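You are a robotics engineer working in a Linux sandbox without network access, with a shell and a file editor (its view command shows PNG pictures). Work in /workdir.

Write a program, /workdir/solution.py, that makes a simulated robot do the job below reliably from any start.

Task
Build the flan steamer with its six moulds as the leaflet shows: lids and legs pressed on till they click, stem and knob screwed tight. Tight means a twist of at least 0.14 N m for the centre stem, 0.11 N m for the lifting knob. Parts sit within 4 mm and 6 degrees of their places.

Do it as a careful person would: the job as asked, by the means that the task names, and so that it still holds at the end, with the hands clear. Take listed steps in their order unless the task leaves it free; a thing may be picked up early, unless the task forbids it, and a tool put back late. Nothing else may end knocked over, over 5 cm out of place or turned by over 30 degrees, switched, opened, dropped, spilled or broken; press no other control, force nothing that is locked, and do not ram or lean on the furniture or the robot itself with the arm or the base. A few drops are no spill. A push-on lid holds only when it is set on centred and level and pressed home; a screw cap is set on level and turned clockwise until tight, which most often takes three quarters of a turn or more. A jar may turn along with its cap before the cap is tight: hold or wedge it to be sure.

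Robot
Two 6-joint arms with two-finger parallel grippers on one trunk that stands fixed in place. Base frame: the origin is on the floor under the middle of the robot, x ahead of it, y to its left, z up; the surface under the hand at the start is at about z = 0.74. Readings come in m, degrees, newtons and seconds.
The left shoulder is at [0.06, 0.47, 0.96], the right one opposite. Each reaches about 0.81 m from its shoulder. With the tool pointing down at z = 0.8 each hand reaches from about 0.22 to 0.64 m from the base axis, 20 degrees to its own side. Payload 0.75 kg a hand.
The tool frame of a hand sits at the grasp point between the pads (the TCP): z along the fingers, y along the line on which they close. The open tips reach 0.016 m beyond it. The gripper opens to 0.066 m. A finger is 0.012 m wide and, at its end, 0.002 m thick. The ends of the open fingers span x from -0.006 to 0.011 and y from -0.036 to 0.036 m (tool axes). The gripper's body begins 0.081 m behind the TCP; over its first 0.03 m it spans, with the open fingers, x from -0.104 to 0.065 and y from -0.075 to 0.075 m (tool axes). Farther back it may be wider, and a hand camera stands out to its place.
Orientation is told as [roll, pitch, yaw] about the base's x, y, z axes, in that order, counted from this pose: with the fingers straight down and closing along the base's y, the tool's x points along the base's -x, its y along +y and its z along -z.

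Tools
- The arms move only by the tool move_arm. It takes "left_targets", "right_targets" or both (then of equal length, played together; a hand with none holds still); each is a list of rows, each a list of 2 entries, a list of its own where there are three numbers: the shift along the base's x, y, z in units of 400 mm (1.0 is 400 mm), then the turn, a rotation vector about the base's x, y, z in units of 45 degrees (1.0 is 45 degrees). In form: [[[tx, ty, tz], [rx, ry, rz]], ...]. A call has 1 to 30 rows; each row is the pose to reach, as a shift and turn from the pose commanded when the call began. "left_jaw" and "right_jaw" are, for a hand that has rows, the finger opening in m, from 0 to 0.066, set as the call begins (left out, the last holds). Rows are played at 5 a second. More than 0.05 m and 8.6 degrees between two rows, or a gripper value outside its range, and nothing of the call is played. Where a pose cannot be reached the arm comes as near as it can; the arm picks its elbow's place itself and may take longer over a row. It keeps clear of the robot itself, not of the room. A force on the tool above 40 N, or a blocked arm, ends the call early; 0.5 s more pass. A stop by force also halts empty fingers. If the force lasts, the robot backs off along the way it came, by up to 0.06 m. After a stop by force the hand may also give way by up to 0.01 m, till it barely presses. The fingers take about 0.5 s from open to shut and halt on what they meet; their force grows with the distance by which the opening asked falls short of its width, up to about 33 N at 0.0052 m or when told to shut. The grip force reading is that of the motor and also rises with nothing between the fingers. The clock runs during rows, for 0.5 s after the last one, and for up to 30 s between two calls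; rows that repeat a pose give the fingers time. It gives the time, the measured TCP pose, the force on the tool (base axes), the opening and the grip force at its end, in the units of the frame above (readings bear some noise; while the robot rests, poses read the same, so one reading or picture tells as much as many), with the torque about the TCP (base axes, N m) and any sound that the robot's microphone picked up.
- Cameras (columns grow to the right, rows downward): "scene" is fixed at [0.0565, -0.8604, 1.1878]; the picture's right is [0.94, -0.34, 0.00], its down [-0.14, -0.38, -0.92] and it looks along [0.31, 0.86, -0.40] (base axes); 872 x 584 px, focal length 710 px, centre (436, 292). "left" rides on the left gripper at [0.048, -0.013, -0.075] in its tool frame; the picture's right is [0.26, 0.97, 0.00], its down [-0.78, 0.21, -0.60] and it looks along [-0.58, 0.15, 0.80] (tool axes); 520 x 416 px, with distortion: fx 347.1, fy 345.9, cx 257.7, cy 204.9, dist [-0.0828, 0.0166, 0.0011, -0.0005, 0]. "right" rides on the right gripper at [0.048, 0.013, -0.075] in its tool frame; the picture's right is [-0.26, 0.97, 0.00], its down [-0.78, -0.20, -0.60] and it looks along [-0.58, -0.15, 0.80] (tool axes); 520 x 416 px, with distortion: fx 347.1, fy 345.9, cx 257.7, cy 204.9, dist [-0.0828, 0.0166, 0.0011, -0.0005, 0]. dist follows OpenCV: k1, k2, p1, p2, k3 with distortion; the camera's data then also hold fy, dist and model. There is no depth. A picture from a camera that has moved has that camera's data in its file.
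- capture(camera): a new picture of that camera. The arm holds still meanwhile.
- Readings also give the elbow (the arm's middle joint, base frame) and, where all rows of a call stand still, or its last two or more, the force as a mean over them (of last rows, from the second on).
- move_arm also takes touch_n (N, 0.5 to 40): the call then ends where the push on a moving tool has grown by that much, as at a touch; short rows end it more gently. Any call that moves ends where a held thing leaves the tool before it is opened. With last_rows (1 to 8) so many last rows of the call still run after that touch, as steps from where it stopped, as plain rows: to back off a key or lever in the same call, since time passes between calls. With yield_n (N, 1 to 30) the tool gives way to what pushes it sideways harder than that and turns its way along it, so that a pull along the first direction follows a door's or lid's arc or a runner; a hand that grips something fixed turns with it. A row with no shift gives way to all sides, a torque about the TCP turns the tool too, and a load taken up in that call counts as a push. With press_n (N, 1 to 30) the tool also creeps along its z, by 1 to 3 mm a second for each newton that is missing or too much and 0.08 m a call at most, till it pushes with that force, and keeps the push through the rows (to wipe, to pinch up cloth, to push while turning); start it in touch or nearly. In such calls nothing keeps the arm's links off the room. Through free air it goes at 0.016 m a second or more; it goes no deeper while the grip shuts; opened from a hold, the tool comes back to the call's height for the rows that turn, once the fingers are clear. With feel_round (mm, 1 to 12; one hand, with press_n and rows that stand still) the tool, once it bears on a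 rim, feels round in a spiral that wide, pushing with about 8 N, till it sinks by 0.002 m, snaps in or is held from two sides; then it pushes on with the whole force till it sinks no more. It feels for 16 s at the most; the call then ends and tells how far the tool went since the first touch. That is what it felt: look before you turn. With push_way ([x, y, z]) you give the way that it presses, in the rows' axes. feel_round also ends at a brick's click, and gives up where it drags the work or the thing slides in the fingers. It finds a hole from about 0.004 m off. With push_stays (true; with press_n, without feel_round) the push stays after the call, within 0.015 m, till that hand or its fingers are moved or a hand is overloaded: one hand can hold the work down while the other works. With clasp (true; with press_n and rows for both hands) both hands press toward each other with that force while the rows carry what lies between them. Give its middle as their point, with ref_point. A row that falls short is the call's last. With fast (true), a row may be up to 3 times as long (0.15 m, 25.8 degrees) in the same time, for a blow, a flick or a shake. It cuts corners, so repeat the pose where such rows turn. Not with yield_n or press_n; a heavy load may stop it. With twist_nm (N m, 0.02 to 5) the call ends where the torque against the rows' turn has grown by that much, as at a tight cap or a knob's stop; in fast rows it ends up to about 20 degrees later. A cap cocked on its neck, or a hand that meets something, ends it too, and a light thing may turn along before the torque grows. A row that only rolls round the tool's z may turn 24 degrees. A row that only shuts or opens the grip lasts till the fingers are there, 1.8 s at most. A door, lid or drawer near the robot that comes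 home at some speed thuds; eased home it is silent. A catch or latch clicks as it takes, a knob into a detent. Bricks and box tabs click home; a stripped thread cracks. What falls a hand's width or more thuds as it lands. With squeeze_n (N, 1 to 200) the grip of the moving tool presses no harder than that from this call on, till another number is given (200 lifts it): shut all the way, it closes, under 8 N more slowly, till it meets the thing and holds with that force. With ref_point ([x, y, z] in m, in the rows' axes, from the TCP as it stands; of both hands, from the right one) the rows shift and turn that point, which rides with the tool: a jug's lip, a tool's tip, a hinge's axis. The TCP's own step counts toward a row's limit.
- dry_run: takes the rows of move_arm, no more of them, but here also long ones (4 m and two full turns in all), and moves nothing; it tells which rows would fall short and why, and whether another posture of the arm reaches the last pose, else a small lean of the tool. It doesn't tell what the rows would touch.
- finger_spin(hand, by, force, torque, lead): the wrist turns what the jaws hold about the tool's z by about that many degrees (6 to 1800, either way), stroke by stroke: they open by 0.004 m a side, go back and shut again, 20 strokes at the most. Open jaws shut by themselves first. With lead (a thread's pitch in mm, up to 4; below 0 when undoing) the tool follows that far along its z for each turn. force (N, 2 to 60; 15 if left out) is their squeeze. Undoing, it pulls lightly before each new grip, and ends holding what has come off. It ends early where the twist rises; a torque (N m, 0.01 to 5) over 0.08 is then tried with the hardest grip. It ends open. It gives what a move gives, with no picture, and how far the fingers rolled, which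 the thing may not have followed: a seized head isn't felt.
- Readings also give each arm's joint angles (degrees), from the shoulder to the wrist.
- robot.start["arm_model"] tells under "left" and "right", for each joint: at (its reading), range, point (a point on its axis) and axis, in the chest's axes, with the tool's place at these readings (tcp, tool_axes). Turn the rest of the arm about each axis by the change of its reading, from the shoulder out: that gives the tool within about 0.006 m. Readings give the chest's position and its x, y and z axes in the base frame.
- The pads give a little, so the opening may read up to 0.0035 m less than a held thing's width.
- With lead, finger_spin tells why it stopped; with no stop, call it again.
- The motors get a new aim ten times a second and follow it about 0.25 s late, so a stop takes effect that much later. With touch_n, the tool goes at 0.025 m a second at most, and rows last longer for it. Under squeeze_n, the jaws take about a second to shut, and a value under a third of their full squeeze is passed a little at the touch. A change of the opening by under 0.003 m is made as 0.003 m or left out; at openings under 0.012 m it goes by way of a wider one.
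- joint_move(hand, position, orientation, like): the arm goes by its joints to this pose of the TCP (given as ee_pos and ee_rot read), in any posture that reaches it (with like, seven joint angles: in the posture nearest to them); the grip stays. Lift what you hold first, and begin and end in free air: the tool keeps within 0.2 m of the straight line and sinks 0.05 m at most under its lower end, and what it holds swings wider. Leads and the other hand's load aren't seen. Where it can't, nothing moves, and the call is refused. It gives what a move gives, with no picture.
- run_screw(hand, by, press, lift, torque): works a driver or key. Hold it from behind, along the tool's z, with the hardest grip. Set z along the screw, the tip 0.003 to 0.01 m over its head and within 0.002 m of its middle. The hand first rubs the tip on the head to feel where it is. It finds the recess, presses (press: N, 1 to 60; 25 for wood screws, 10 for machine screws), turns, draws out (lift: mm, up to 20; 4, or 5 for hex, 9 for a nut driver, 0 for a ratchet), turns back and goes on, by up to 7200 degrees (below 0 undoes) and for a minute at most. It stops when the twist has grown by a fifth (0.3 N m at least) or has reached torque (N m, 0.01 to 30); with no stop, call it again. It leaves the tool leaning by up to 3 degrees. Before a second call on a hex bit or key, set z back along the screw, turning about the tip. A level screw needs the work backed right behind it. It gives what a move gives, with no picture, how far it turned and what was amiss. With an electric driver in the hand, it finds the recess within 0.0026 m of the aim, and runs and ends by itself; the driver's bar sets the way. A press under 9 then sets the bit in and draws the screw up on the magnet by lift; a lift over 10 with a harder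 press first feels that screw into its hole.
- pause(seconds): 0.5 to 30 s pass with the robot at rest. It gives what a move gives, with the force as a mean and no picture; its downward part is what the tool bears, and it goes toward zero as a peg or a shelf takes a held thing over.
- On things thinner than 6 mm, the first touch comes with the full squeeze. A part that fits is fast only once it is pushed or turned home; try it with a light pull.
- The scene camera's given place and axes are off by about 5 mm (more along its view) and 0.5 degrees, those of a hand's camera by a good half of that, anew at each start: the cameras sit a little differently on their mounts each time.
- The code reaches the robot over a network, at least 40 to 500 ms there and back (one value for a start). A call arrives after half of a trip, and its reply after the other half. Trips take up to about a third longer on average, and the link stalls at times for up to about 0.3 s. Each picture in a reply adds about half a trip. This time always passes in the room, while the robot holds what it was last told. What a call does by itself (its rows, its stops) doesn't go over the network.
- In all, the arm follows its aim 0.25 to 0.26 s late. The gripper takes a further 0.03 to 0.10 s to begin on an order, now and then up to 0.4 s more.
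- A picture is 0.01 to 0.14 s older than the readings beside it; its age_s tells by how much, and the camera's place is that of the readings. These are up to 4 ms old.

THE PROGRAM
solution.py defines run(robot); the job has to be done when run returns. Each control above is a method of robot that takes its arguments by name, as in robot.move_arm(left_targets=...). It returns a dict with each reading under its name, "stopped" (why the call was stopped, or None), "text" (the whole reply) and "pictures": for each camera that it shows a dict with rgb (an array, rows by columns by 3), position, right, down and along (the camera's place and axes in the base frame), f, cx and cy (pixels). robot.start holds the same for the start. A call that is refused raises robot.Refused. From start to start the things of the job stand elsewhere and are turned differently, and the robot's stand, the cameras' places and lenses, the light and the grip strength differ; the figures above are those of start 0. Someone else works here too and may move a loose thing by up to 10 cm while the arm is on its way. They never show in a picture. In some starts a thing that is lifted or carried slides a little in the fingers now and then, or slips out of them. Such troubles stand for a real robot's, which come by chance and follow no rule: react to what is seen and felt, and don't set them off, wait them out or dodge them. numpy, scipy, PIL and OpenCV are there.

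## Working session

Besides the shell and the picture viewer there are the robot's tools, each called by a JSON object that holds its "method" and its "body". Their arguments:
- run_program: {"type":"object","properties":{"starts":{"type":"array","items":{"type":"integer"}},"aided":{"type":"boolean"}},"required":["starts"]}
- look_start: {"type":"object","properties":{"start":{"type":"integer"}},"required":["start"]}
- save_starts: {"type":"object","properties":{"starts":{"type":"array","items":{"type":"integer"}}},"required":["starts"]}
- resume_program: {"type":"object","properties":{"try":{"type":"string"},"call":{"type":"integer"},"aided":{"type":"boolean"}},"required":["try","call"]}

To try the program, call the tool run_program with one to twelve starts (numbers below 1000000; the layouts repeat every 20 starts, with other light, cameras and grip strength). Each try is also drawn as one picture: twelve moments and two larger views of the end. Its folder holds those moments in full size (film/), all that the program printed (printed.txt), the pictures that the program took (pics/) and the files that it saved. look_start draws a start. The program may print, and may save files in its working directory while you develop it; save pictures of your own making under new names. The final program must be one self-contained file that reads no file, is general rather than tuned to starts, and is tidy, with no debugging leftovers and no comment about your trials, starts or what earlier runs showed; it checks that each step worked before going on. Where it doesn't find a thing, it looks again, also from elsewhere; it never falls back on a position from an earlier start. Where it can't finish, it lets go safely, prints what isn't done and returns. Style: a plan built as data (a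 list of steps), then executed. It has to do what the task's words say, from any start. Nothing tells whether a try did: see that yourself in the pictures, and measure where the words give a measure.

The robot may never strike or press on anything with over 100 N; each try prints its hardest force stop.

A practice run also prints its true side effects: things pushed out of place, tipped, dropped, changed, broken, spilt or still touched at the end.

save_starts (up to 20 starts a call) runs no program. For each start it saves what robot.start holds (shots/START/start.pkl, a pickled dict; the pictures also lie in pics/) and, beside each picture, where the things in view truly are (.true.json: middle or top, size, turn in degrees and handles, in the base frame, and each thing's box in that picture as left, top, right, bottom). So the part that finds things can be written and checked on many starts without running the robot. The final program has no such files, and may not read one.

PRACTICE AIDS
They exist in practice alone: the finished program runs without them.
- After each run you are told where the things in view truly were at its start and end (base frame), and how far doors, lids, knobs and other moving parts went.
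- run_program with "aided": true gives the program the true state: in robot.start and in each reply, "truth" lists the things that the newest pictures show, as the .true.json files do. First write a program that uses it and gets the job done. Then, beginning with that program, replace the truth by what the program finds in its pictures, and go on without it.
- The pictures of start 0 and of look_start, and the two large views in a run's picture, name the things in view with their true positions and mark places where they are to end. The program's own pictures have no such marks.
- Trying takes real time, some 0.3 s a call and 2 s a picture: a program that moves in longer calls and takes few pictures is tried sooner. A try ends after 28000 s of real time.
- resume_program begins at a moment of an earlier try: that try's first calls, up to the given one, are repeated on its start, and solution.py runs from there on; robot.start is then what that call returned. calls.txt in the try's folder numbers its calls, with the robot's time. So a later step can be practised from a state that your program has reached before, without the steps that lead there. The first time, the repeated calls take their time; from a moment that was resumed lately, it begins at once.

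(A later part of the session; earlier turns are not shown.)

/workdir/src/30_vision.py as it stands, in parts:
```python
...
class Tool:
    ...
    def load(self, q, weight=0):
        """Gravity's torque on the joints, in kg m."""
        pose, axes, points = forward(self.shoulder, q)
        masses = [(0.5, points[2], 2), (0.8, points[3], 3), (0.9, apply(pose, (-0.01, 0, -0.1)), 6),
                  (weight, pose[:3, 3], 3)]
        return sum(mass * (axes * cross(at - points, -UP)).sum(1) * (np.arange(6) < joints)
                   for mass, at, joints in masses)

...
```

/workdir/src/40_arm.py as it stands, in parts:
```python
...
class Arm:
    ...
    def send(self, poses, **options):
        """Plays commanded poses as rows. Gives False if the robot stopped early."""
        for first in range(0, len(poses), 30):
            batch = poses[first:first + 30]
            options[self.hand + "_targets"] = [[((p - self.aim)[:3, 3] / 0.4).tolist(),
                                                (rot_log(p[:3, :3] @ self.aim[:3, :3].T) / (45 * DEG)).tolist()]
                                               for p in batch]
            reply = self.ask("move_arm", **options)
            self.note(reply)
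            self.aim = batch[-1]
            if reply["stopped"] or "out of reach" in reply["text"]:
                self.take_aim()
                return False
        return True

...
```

{"method": "resume_program", "body": {"try": "041_start119", "call": 577}}

```text
start 119: the program ran to its end; ended at 984 s after 2 calls; force stops 0; side effects: flan lid5 is still touched; picture: runs/042_start119/film.png
truly, at the start (base frame, m): steamer base middle [0.457, -0.075, 0.753], turned -112.0 degrees; pudding mould middle [0.505, 0.312, 0.765], turned -56.0 degrees; pudding mould middle [0.541, 0.225, 0.765], turned 7.0 degrees; pudding mould middle [0.521, 0.077, 0.765], turned -52.0 degrees; pudding mould middle [0.272, 0.377, 0.761], turned -177.0 degrees; pudding mould middle [0.464, 0.193, 0.765], turned -177.0 degrees; pudding mould middle [0.404, 0.083, 0.765], turned -34.0 degrees; steamer shelf middle [0.489, -0.305, 0.756], turned -90.0 degrees; mould lid middle [0.3, 0.285, 0.755], turned 2.0 degrees; mould lid middle [0.323, 0.195, 0.755], turned -90.0 degrees; mould lid middle [0.323, 0.103, 0.755], turned -90.0 degrees; mould lid middle [0.323, -0.263, 0.755], turned -90.0 degrees; mould lid middle [0.323, -0.355, 0.755], turned -90.0 degrees; mould lid middle [0.468, -0.534, 0.751], turned -7.0 degrees; shelf leg middle [0.545, -0.423, 0.782], turned -90.0 degrees; shelf leg middle [0.51, -0.467, 0.782], turned -90.0 degrees
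truly, at the end (base frame, m): steamer base middle [0.302, -0.047, 0.753], turned -88.0 degrees; pudding mould middle [0.25, -0.049, 0.774], turned -127.0 degrees; pudding mould middle [0.209, -0.134, 0.761], turned 149.0 degrees; pudding mould middle [0.33, -0.004, 0.851], turned -114.0 degrees; pudding mould middle [0.33, -0.09, 0.774], turned 130.0 degrees; pudding mould middle [0.326, 0.0, 0.774], turned 150.0 degrees; pudding mould middle [0.33, -0.09, 0.845], turned -68.0 degrees; steamer shelf middle [0.302, -0.046, 0.833], turned -87.0 degrees; mould lid middle [0.353, -0.011, 0.861], turned -113.0 degrees; mould lid middle [0.33, -0.09, 0.871], turned -58.0 degrees; mould lid middle [0.33, -0.09, 0.8], turned -87.0 degrees; mould lid middle [0.25, -0.049, 0.8], turned -59.0 degrees; mould lid middle [0.186, -0.141, 0.751], turned 71.0 degrees; shelf leg middle [0.271, -0.107, 0.792], turned -28.0 degrees; shelf leg middle [0.37, -0.044, 0.792], turned -88.0 degrees; centre stem middle [0.302, -0.047, 0.831], turned -43.0 degrees
t: 983.9
left_ee_pos: [0.3302, -0.0861, 0.9212]
left_ee_rot: [1.3, -13.4, -58.9]
left_force: [-7.2, 16.4, -2.2]
left_moment: [-0.17, 0.01, -0.02]
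left_grip_width: 0.0344
left_gripper_force: 0.1
left_joint angles: [65.0, 52.1, 0.0, 34.3, -2.8, 80.4, 6.4]
left_elbow: [0.1759, 0.2221, 1.097]
right_ee_pos: [0.2797, -0.4569, 1.0057]
right_ee_rot: [-3.7, 9.7, -0.4]
right_force: [-0.3, 0.1, 0.2]
right_moment: [0.01, 0.02, 0.0]
right_grip_width: 0.0342
right_gripper_force: 0.0
right_joint angles: [5.8, -18.5, 0.0, 120.3, -2.6, 88.4, 6.1]
right_elbow: [0.021, -0.4741, 1.263]
left joints allow a turn about the tool's z of: [180.0, -160.0]
chest position: [-0.0001, -0.0001, 0.96]
chest axes: [[1.0, 0.0, 0.0], [0.0, 1.0, 0.0], [0.0, 0.0, 1.0]]
```

{"method": "resume_program", "body": {"try": "041_start119", "call": 573}}

```text
start 119: the program ran to its end; ended at 978 s after 2 calls; force stops 0; side effects: flan lid2 is still touched; flan lid5 is still touched; picture: runs/043_start119/film.png
truly, at the start (base frame, m): steamer base middle [0.457, -0.075, 0.753], turned -112.0 degrees; pudding mould middle [0.505, 0.312, 0.765], turned -56.0 degrees; pudding mould middle [0.541, 0.225, 0.765], turned 7.0 degrees; pudding mould middle [0.521, 0.077, 0.765], turned -52.0 degrees; pudding mould middle [0.272, 0.377, 0.761], turned -177.0 degrees; pudding mould middle [0.464, 0.193, 0.765], turned -177.0 degrees; pudding mould middle [0.404, 0.083, 0.765], turned -34.0 degrees; steamer shelf middle [0.489, -0.305, 0.756], turned -90.0 degrees; mould lid middle [0.3, 0.285, 0.755], turned 2.0 degrees; mould lid middle [0.323, 0.195, 0.755], turned -90.0 degrees; mould lid middle [0.323, 0.103, 0.755], turned -90.0 degrees; mould lid middle [0.323, -0.263, 0.755], turned -90.0 degrees; mould lid middle [0.323, -0.355, 0.755], turned -90.0 degrees; mould lid middle [0.468, -0.534, 0.751], turned -7.0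 degrees; shelf leg middle [0.545, -0.423, 0.782], turned -90.0 degrees; shelf leg middle [0.51, -0.467, 0.782], turned -90.0 degrees
truly, at the end (base frame, m): steamer base middle [0.302, -0.047, 0.753], turned -88.0 degrees; pudding mould middle [0.25, -0.049, 0.774], turned -127.0 degrees; pudding mould middle [0.209, -0.134, 0.761], turned 149.0 degrees; pudding mould middle [0.329, -0.006, 0.851], turned -113.0 degrees; pudding mould middle [0.33, -0.09, 0.774], turned 130.0 degrees; pudding mould middle [0.326, 0.0, 0.774], turned 150.0 degrees; pudding mould middle [0.33, -0.089, 0.845], turned -68.0 degrees; steamer shelf middle [0.302, -0.046, 0.833], turned -87.0 degrees; mould lid middle [0.352, -0.013, 0.861], turned -112.0 degrees; mould lid middle [0.33, -0.088, 0.872], turned -58.0 degrees; mould lid middle [0.33, -0.09, 0.8], turned -87.0 degrees; mould lid middle [0.25, -0.049, 0.8], turned -59.0 degrees; mould lid middle [0.186, -0.142, 0.751], turned 71.0 degrees; shelf leg middle [0.271, -0.107, 0.792], turned -28.0 degrees; shelf leg middle [0.37, -0.044, 0.792], turned -88.0 degrees; centre stem middle [0.302, -0.047, 0.831], turned -43.0 degrees
t: 978.2
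left_ee_pos: [0.3303, -0.0866, 0.8864]
left_ee_rot: [1.2, -13.0, -58.8]
left_force: [5.3, -10.6, 18.4]
left_moment: [0.26, 0.14, 0.0]
left_grip_width: 0.0164
left_gripper_force: 32.7
left_joint angles: [64.9, 52.7, 0.0, 39.8, -2.6, 74.7, 6.6]
left_elbow: [0.1769, 0.2211, 1.094]
right_ee_pos: [0.2797, -0.4569, 1.0056]
right_ee_rot: [-3.7, 9.8, -0.4]
right_force: [-0.2, 0.1, 0.2]
right_moment: [0.01, 0.02, 0.0]
right_grip_width: 0.0342
right_gripper_force: 0.0
right_joint angles: [5.8, -18.5, 0.0, 120.3, -2.6, 88.4, 6.1]
right_elbow: [0.022, -0.4741, 1.263]
left joints allow a turn about the tool's z of: [180.0, -160.0]
chest position: [-0.0002, -0.0001, 0.96]
chest axes: [[1.0, 0.0, 0.0001], [0.0, 1.0, 0.0], [-0.0001, 0.0, 1.0]]
heard: snap
```

```bash
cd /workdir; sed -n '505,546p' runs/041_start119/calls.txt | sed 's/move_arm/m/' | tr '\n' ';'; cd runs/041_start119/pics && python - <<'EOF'
import cv2,glob,json,os,numpy as np
L=[l.split() for l in open('../calls.txt')]
caps=[int(l[0]) for l in L if l[3]=='capture']
F=sorted(f for f in glob.glob('*.png') if not f.startswith('000'))
S=[(c,f) for c,f in zip(caps,F) if 470<c<545][-12:]
ims=[]
for c,f in S:
    j=json.load(open(f[:-4]+'.json'));print(c,f,[round(x,3) for x in j['position']],[round(x,2) for x in j['along']])
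    im=cv2.resize(cv2.imread(f)[::-1,::-1].copy(),None,fx=.75,fy=.75,interpolation=cv2.INTER_AREA);cv2.putText(im,str(c)+f[3:5],(4,20),0,.7,(0,255,255),2);ims.append(im)
while len(ims)%4: ims.append(ims[0]*0)
cv2.imwrite('/workdir/tmp/m.png',np.vstack([np.hstack(ims[i:i+4]) for i in range(0,len(ims),4)]))
EOF
```

```text
505 855.3 s m;506 860.5 s m;507 861.8 s m;508 865.8 s m;509 865.8 s capture;510 868.0 s m;511 868.1 s capture;512 869.2 s m;513 870.8 s m;514 877.5 s m;515 881.6 s m;516 882.4 s joint_move;517 882.5 s capture;518 884.5 s m;519 884.6 s capture;520 886.2 s m;521 887.3 s m;522 893.7 s m;523 893.8 s capture;524 895.2 s m;525 896.2 s m;526 897.3 s m;527 898.2 s m;528 899.2 s m;529 900.2 s m;530 901.1 s m;531 902.6 s m;532 903.8 s m;533 904.8 s m;534 906.5 s m;535 911.3 s m;536 915.7 s m;537 915.7 s capture;538 917.9 s m;539 918.0 s capture;540 919.1 s m;541 920.7 s m;542 925.5 s m;543 926.3 s joint_move;544 926.4 s capture;545 928.3 s m;546 928.4 s capture;486 534_left.png [0.283, 0.22, 0.846] [0.51, -0.3, -0.81]
491 539_left.png [0.294, 0.032, 0.989] [0.44, -0.4, -0.81]
493 541_left.png [0.294, 0.032, 0.972] [0.44, -0.4, -0.81]
499 547_left.png [0.295, 0.033, 0.963] [0.43, -0.4, -0.81]
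509 558_right.png [0.475, -0.485, 0.882] [-0.14, -0.62, -0.77]
511 560_right.png [0.479, -0.485, 0.842] [-0.13, -0.62, -0.77]
517 566_right.png [0.218, -0.08, 0.991] [0.44, 0.42, -0.79]
519 568_right.png [0.218, -0.075, 0.971] [0.44, 0.41, -0.8]
523 572_right.png [0.218, -0.075, 0.962] [0.44, 0.41, -0.79]
537 587_left.png [0.312, 0.171, 0.874] [0.13, -0.77, -0.63]
539 589_left.png [0.312, 0.171, 0.83] [0.13, -0.77, -0.62]
544 594_left.png [0.283, -0.035, 0.97] [0.54, -0.58, -0.61]
```

View /workdir/tmp/m.png

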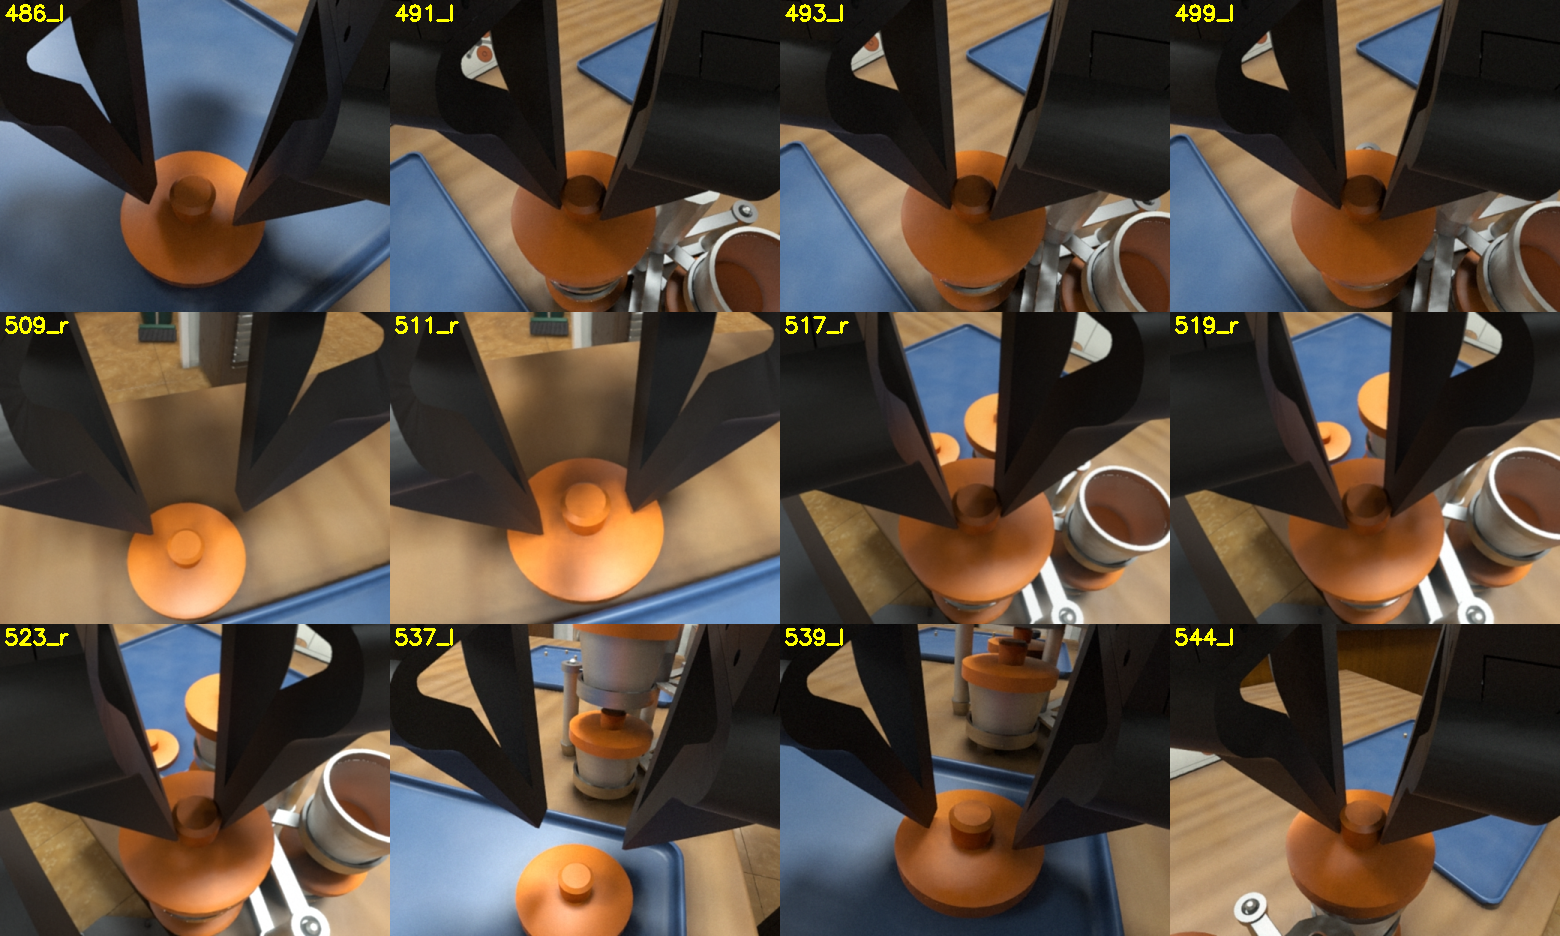

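{"method": "resume_program", "body": {"try": "041_start119", "call": 541}}

```text
start 119: the program ran to its end; ended at 921 s after 2 calls; force stops 0; side effects: flan lid2 is still touched; picture: runs/044_start119/film.png
truly, at the start (base frame, m): steamer base middle [0.457, -0.075, 0.753], turned -112.0 degrees; pudding mould middle [0.505, 0.312, 0.765], turned -56.0 degrees; pudding mould middle [0.541, 0.225, 0.765], turned 7.0 degrees; pudding mould middle [0.521, 0.077, 0.765], turned -52.0 degrees; pudding mould middle [0.272, 0.377, 0.761], turned -177.0 degrees; pudding mould middle [0.464, 0.193, 0.765], turned -177.0 degrees; pudding mould middle [0.404, 0.083, 0.765], turned -34.0 degrees; steamer shelf middle [0.489, -0.305, 0.756], turned -90.0 degrees; mould lid middle [0.3, 0.285, 0.755], turned 2.0 degrees; mould lid middle [0.323, 0.195, 0.755], turned -90.0 degrees; mould lid middle [0.323, 0.103, 0.755], turned -90.0 degrees; mould lid middle [0.323, -0.263, 0.755], turned -90.0 degrees; mould lid middle [0.323, -0.355, 0.755], turned -90.0 degrees; mould lid middle [0.468, -0.534, 0.751], turned -7.0 degrees; shelf leg middle [0.545, -0.423, 0.782], turned -90.0 degrees; shelf leg middle [0.51, -0.467, 0.782], turned -90.0 degrees
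truly, at the end (base frame, m): steamer base middle [0.303, -0.046, 0.753], turned -88.0 degrees; pudding mould middle [0.251, -0.048, 0.774], turned -127.0 degrees; pudding mould middle [0.252, -0.047, 0.845], turned 15.0 degrees; pudding mould middle [0.328, 0.0, 0.845], turned -104.0 degrees; pudding mould middle [0.33, -0.091, 0.774], turned 130.0 degrees; pudding mould middle [0.328, -0.001, 0.774], turned 148.0 degrees; pudding mould middle [0.33, -0.09, 0.845], turned -46.0 degrees; steamer shelf middle [0.303, -0.046, 0.833], turned -88.0 degrees; mould lid middle [0.328, -0.001, 0.8], turned -12.0 degrees; mould lid middle [0.328, 0.0, 0.871], turned -103.0 degrees; mould lid middle [0.321, 0.104, 0.781], turned -90.0 degrees; mould lid middle [0.33, -0.091, 0.8], turned -87.0 degrees; mould lid middle [0.251, -0.048, 0.8], turned -59.0 degrees; mould lid middle [0.252, -0.047, 0.871], turned 143.0 degrees; shelf leg middle [0.271, -0.106, 0.792], turned -29.0 degrees; shelf leg middle [0.371, -0.044, 0.792], turned -88.0 degrees
t: 920.7
left_ee_pos: [0.321, 0.1054, 0.7966]
left_ee_rot: [-0.2, -14.9, -91.8]
left_force: [-1.6, 2.4, -4.0]
left_moment: [-0.13, -0.08, 0.05]
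left_grip_width: 0.0164
left_gripper_force: 32.7
left_joint angles: [50.0, 27.9, 0.0, 106.0, 17.0, 36.4, -54.8]
left_elbow: [0.1839, 0.3221, 1.197]
right_ee_pos: [0.2811, -0.4567, 1.0041]
right_ee_rot: [-3.8, 10.0, -0.3]
right_force: [2.2, 0.7, 0.1]
right_moment: [-0.01, -0.08, 0.01]
right_grip_width: 0.0342
right_gripper_force: 0.0
right_joint angles: [5.9, -18.0, 0.0, 120.1, -2.7, 88.3, 6.2]
right_elbow: [0.024, -0.4741, 1.264]
left joints allow a turn about the tool's z of: [120.0, -230.0]
chest position: [-0.0001, -0.0001, 0.96]
chest axes: [[1.0, 0.0, 0.0], [0.0, 1.0, 0.0], [0.0, 0.0, 1.0]]
```

{"method": "resume_program", "body": {"try": "041_start119", "call": 542}}

```text
start 119: the program ran to its end; ended at 926 s after 2 calls; force stops 0; side effects: flan lid2 is still touched; picture: runs/045_start119/film.png
truly, at the start (base frame, m): steamer base middle [0.457, -0.075, 0.753], turned -112.0 degrees; pudding mould middle [0.505, 0.312, 0.765], turned -56.0 degrees; pudding mould middle [0.541, 0.225, 0.765], turned 7.0 degrees; pudding mould middle [0.521, 0.077, 0.765], turned -52.0 degrees; pudding mould middle [0.272, 0.377, 0.761], turned -177.0 degrees; pudding mould middle [0.464, 0.193, 0.765], turned -177.0 degrees; pudding mould middle [0.404, 0.083, 0.765], turned -34.0 degrees; steamer shelf middle [0.489, -0.305, 0.756], turned -90.0 degrees; mould lid middle [0.3, 0.285, 0.755], turned 2.0 degrees; mould lid middle [0.323, 0.195, 0.755], turned -90.0 degrees; mould lid middle [0.323, 0.103, 0.755], turned -90.0 degrees; mould lid middle [0.323, -0.263, 0.755], turned -90.0 degrees; mould lid middle [0.323, -0.355, 0.755], turned -90.0 degrees; mould lid middle [0.468, -0.534, 0.751], turned -7.0 degrees; shelf leg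 middle [0.545, -0.423, 0.782], turned -90.0 degrees; shelf leg middle [0.51, -0.467, 0.782], turned -90.0 degrees
truly, at the end (base frame, m): steamer base middle [0.303, -0.046, 0.753], turned -88.0 degrees; pudding mould middle [0.251, -0.048, 0.774], turned -127.0 degrees; pudding mould middle [0.252, -0.047, 0.845], turned 15.0 degrees; pudding mould middle [0.33, -0.091, 0.774], turned 130.0 degrees; pudding mould middle [0.328, -0.001, 0.774], turned 148.0 degrees; pudding mould middle [0.33, -0.09, 0.845], turned -46.0 degrees; steamer shelf middle [0.303, -0.046, 0.833], turned -88.0 degrees; mould lid middle [0.328, 0.0, 0.871], turned -103.0 degrees; mould lid middle [0.329, -0.087, 0.9], turned -59.0 degrees; mould lid middle [0.33, -0.091, 0.8], turned -87.0 degrees; mould lid middle [0.251, -0.048, 0.8], turned -59.0 degrees; mould lid middle [0.252, -0.047, 0.871], turned 143.0 degrees; shelf leg middle [0.271, -0.106, 0.792], turned -29.0 degrees; shelf leg middle [0.371, -0.044, 0.792], turned -88.0 degrees; centre stem middle [0.303, -0.046, 0.831], turned -44.0 degrees; lifting knob middle [0.342, -0.462, 0.758], turned -47.0 degrees
t: 925.5
left_ee_pos: [0.3291, -0.0855, 0.9142]
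left_ee_rot: [1.2, -15.9, -59.8]
left_force: [7.4, -14.6, 1.8]
left_mean force: [7.62, -15.29, 0.87]
left_moment: [0.14, 0.11, 0.02]
left_grip_width: 0.0164
left_gripper_force: 33.1
left_joint angles: [65.0, 48.2, 0.0, 43.5, -2.8, 72.6, 5.8]
left_elbow: [0.171, 0.2308, 1.1148]
right_ee_pos: [0.281, -0.4567, 1.0044]
right_ee_rot: [-3.8, 10.0, -0.3]
right_force: [3.1, 1.2, -0.2]
right_mean force: [2.78, 0.6, -0.59]
right_moment: [-0.02, -0.1, 0.03]
right_grip_width: 0.0342
right_gripper_force: 0.1
right_joint angles: [5.9, -18.0, 0.0, 120.2, -2.7, 88.3, 6.2]
right_elbow: [0.0241, -0.4742, 1.2639]
left joints allow a turn about the tool's z of: [180.0, -170.0]
chest position: [-0.0001, -0.0001, 0.96]
chest axes: [[1.0, 0.0, 0.0], [0.0, 1.0, 0.0], [0.0, 0.0, 1.0]]
```

```bash
cd /workdir; ls runs/044_start119/film runs/039_start64/film | tr '\n' ' '
```

```text
runs/039_start64/film: 00_559s.png 01_594s.png 02_594s.png 03_626s.png 04_686s.png 05_723s.png 06_723s.png 07_768s.png 08_811s.png 09_857s.png 10_857s.png 11_869s.png  runs/044_start119/film: 00_0s.png 01_41s.png 02_94s.png 03_141s.png 04_178s.png 05_248s.png 06_309s.png 07_428s.png 08_529s.png 09_734s.png 10_860s.png 11_921s.png 
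```

```bash
cd /workdir && cat build.sh && cat solution.py | head -20 && ls && ls runs | tail -30
```

```text
#!/bin/bash
# build.sh [experiment file]: dev build; without argument the final build
cd /workdir
if [ -z "$1" ]; then cat $(ls src/*.py | grep -v 90_dev) > solution.py; else cat src/*.py "$@" > solution.py; fi
python -m py_compile solution.py && wc -l solution.py
def run(robot):
    print(robot.start["text"][:900])
    robot.capture(camera="scene")
    robot.capture(camera="left")
__pycache__
a1.py
a2.py
a3.py
build.sh
dev.py
dr.py
dr2.py
ed.py
ex
exp.py
explib.py
f1.py
f2.py
g1.py
g2.py
g3.py
g4.py
g5.py
g6.py
g7.py
h1.py
h2.py
h3.py
k1.py
k2.py
k3.py
k4.py
k5.py
k6.py
k7.py
k8.py
k9.py
kin.py
l1.py
lg.py
mon.sh
mont.py
old
p1.py
pics
plot.py
rs.py
runs
s1.py
s2.py
s3.py
s4.py
s5.py
s6.py
s7.py
s8.py
s9.py
shots
show.py
sl.py
sl2.py
solution.py
src
st.py
st2.py
start0
t1.py
tmp
tw.py
u1.py
u2.py
u3.py
vis0.py
w1.py
038_start64
039_start64
040_start100
040_start101
040_start102
040_start103
040_start104
040_start105
040_start106
040_start107
040_start108
040_start109
040_start110
040_start111
041_start112
041_start113
041_start114
041_start115
041_start116
041_start117
041_start118
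041_start119
041_start120
041_start121
041_start122
041_start123
042_start119
043_start119
044_start119
045_start119
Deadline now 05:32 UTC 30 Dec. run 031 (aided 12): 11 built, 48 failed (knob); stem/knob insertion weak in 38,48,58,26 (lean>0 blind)
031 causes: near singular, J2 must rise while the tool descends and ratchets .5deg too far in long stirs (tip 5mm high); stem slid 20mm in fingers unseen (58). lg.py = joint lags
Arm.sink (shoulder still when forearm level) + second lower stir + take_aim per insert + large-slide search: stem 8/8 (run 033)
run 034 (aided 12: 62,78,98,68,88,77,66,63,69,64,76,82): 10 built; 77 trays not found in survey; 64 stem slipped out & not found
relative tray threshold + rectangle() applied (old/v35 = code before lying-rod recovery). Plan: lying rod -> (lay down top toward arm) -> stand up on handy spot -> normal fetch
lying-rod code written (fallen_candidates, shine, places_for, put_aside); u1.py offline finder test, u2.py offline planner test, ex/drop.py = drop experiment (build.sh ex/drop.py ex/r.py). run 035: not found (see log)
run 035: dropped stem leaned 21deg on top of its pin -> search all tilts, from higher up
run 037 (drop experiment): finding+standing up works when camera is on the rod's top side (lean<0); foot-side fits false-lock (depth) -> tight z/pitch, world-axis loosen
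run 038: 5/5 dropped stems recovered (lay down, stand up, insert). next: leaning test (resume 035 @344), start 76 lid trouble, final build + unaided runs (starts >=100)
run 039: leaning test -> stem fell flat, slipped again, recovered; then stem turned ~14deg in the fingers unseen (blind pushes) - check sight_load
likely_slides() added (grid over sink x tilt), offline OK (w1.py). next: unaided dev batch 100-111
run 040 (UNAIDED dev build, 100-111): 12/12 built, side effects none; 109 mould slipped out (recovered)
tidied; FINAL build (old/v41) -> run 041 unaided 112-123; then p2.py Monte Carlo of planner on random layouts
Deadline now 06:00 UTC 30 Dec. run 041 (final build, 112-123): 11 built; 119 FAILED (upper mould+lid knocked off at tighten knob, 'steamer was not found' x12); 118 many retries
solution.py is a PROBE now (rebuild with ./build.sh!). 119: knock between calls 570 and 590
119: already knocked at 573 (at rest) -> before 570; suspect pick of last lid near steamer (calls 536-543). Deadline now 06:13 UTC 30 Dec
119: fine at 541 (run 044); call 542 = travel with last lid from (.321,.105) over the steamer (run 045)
```

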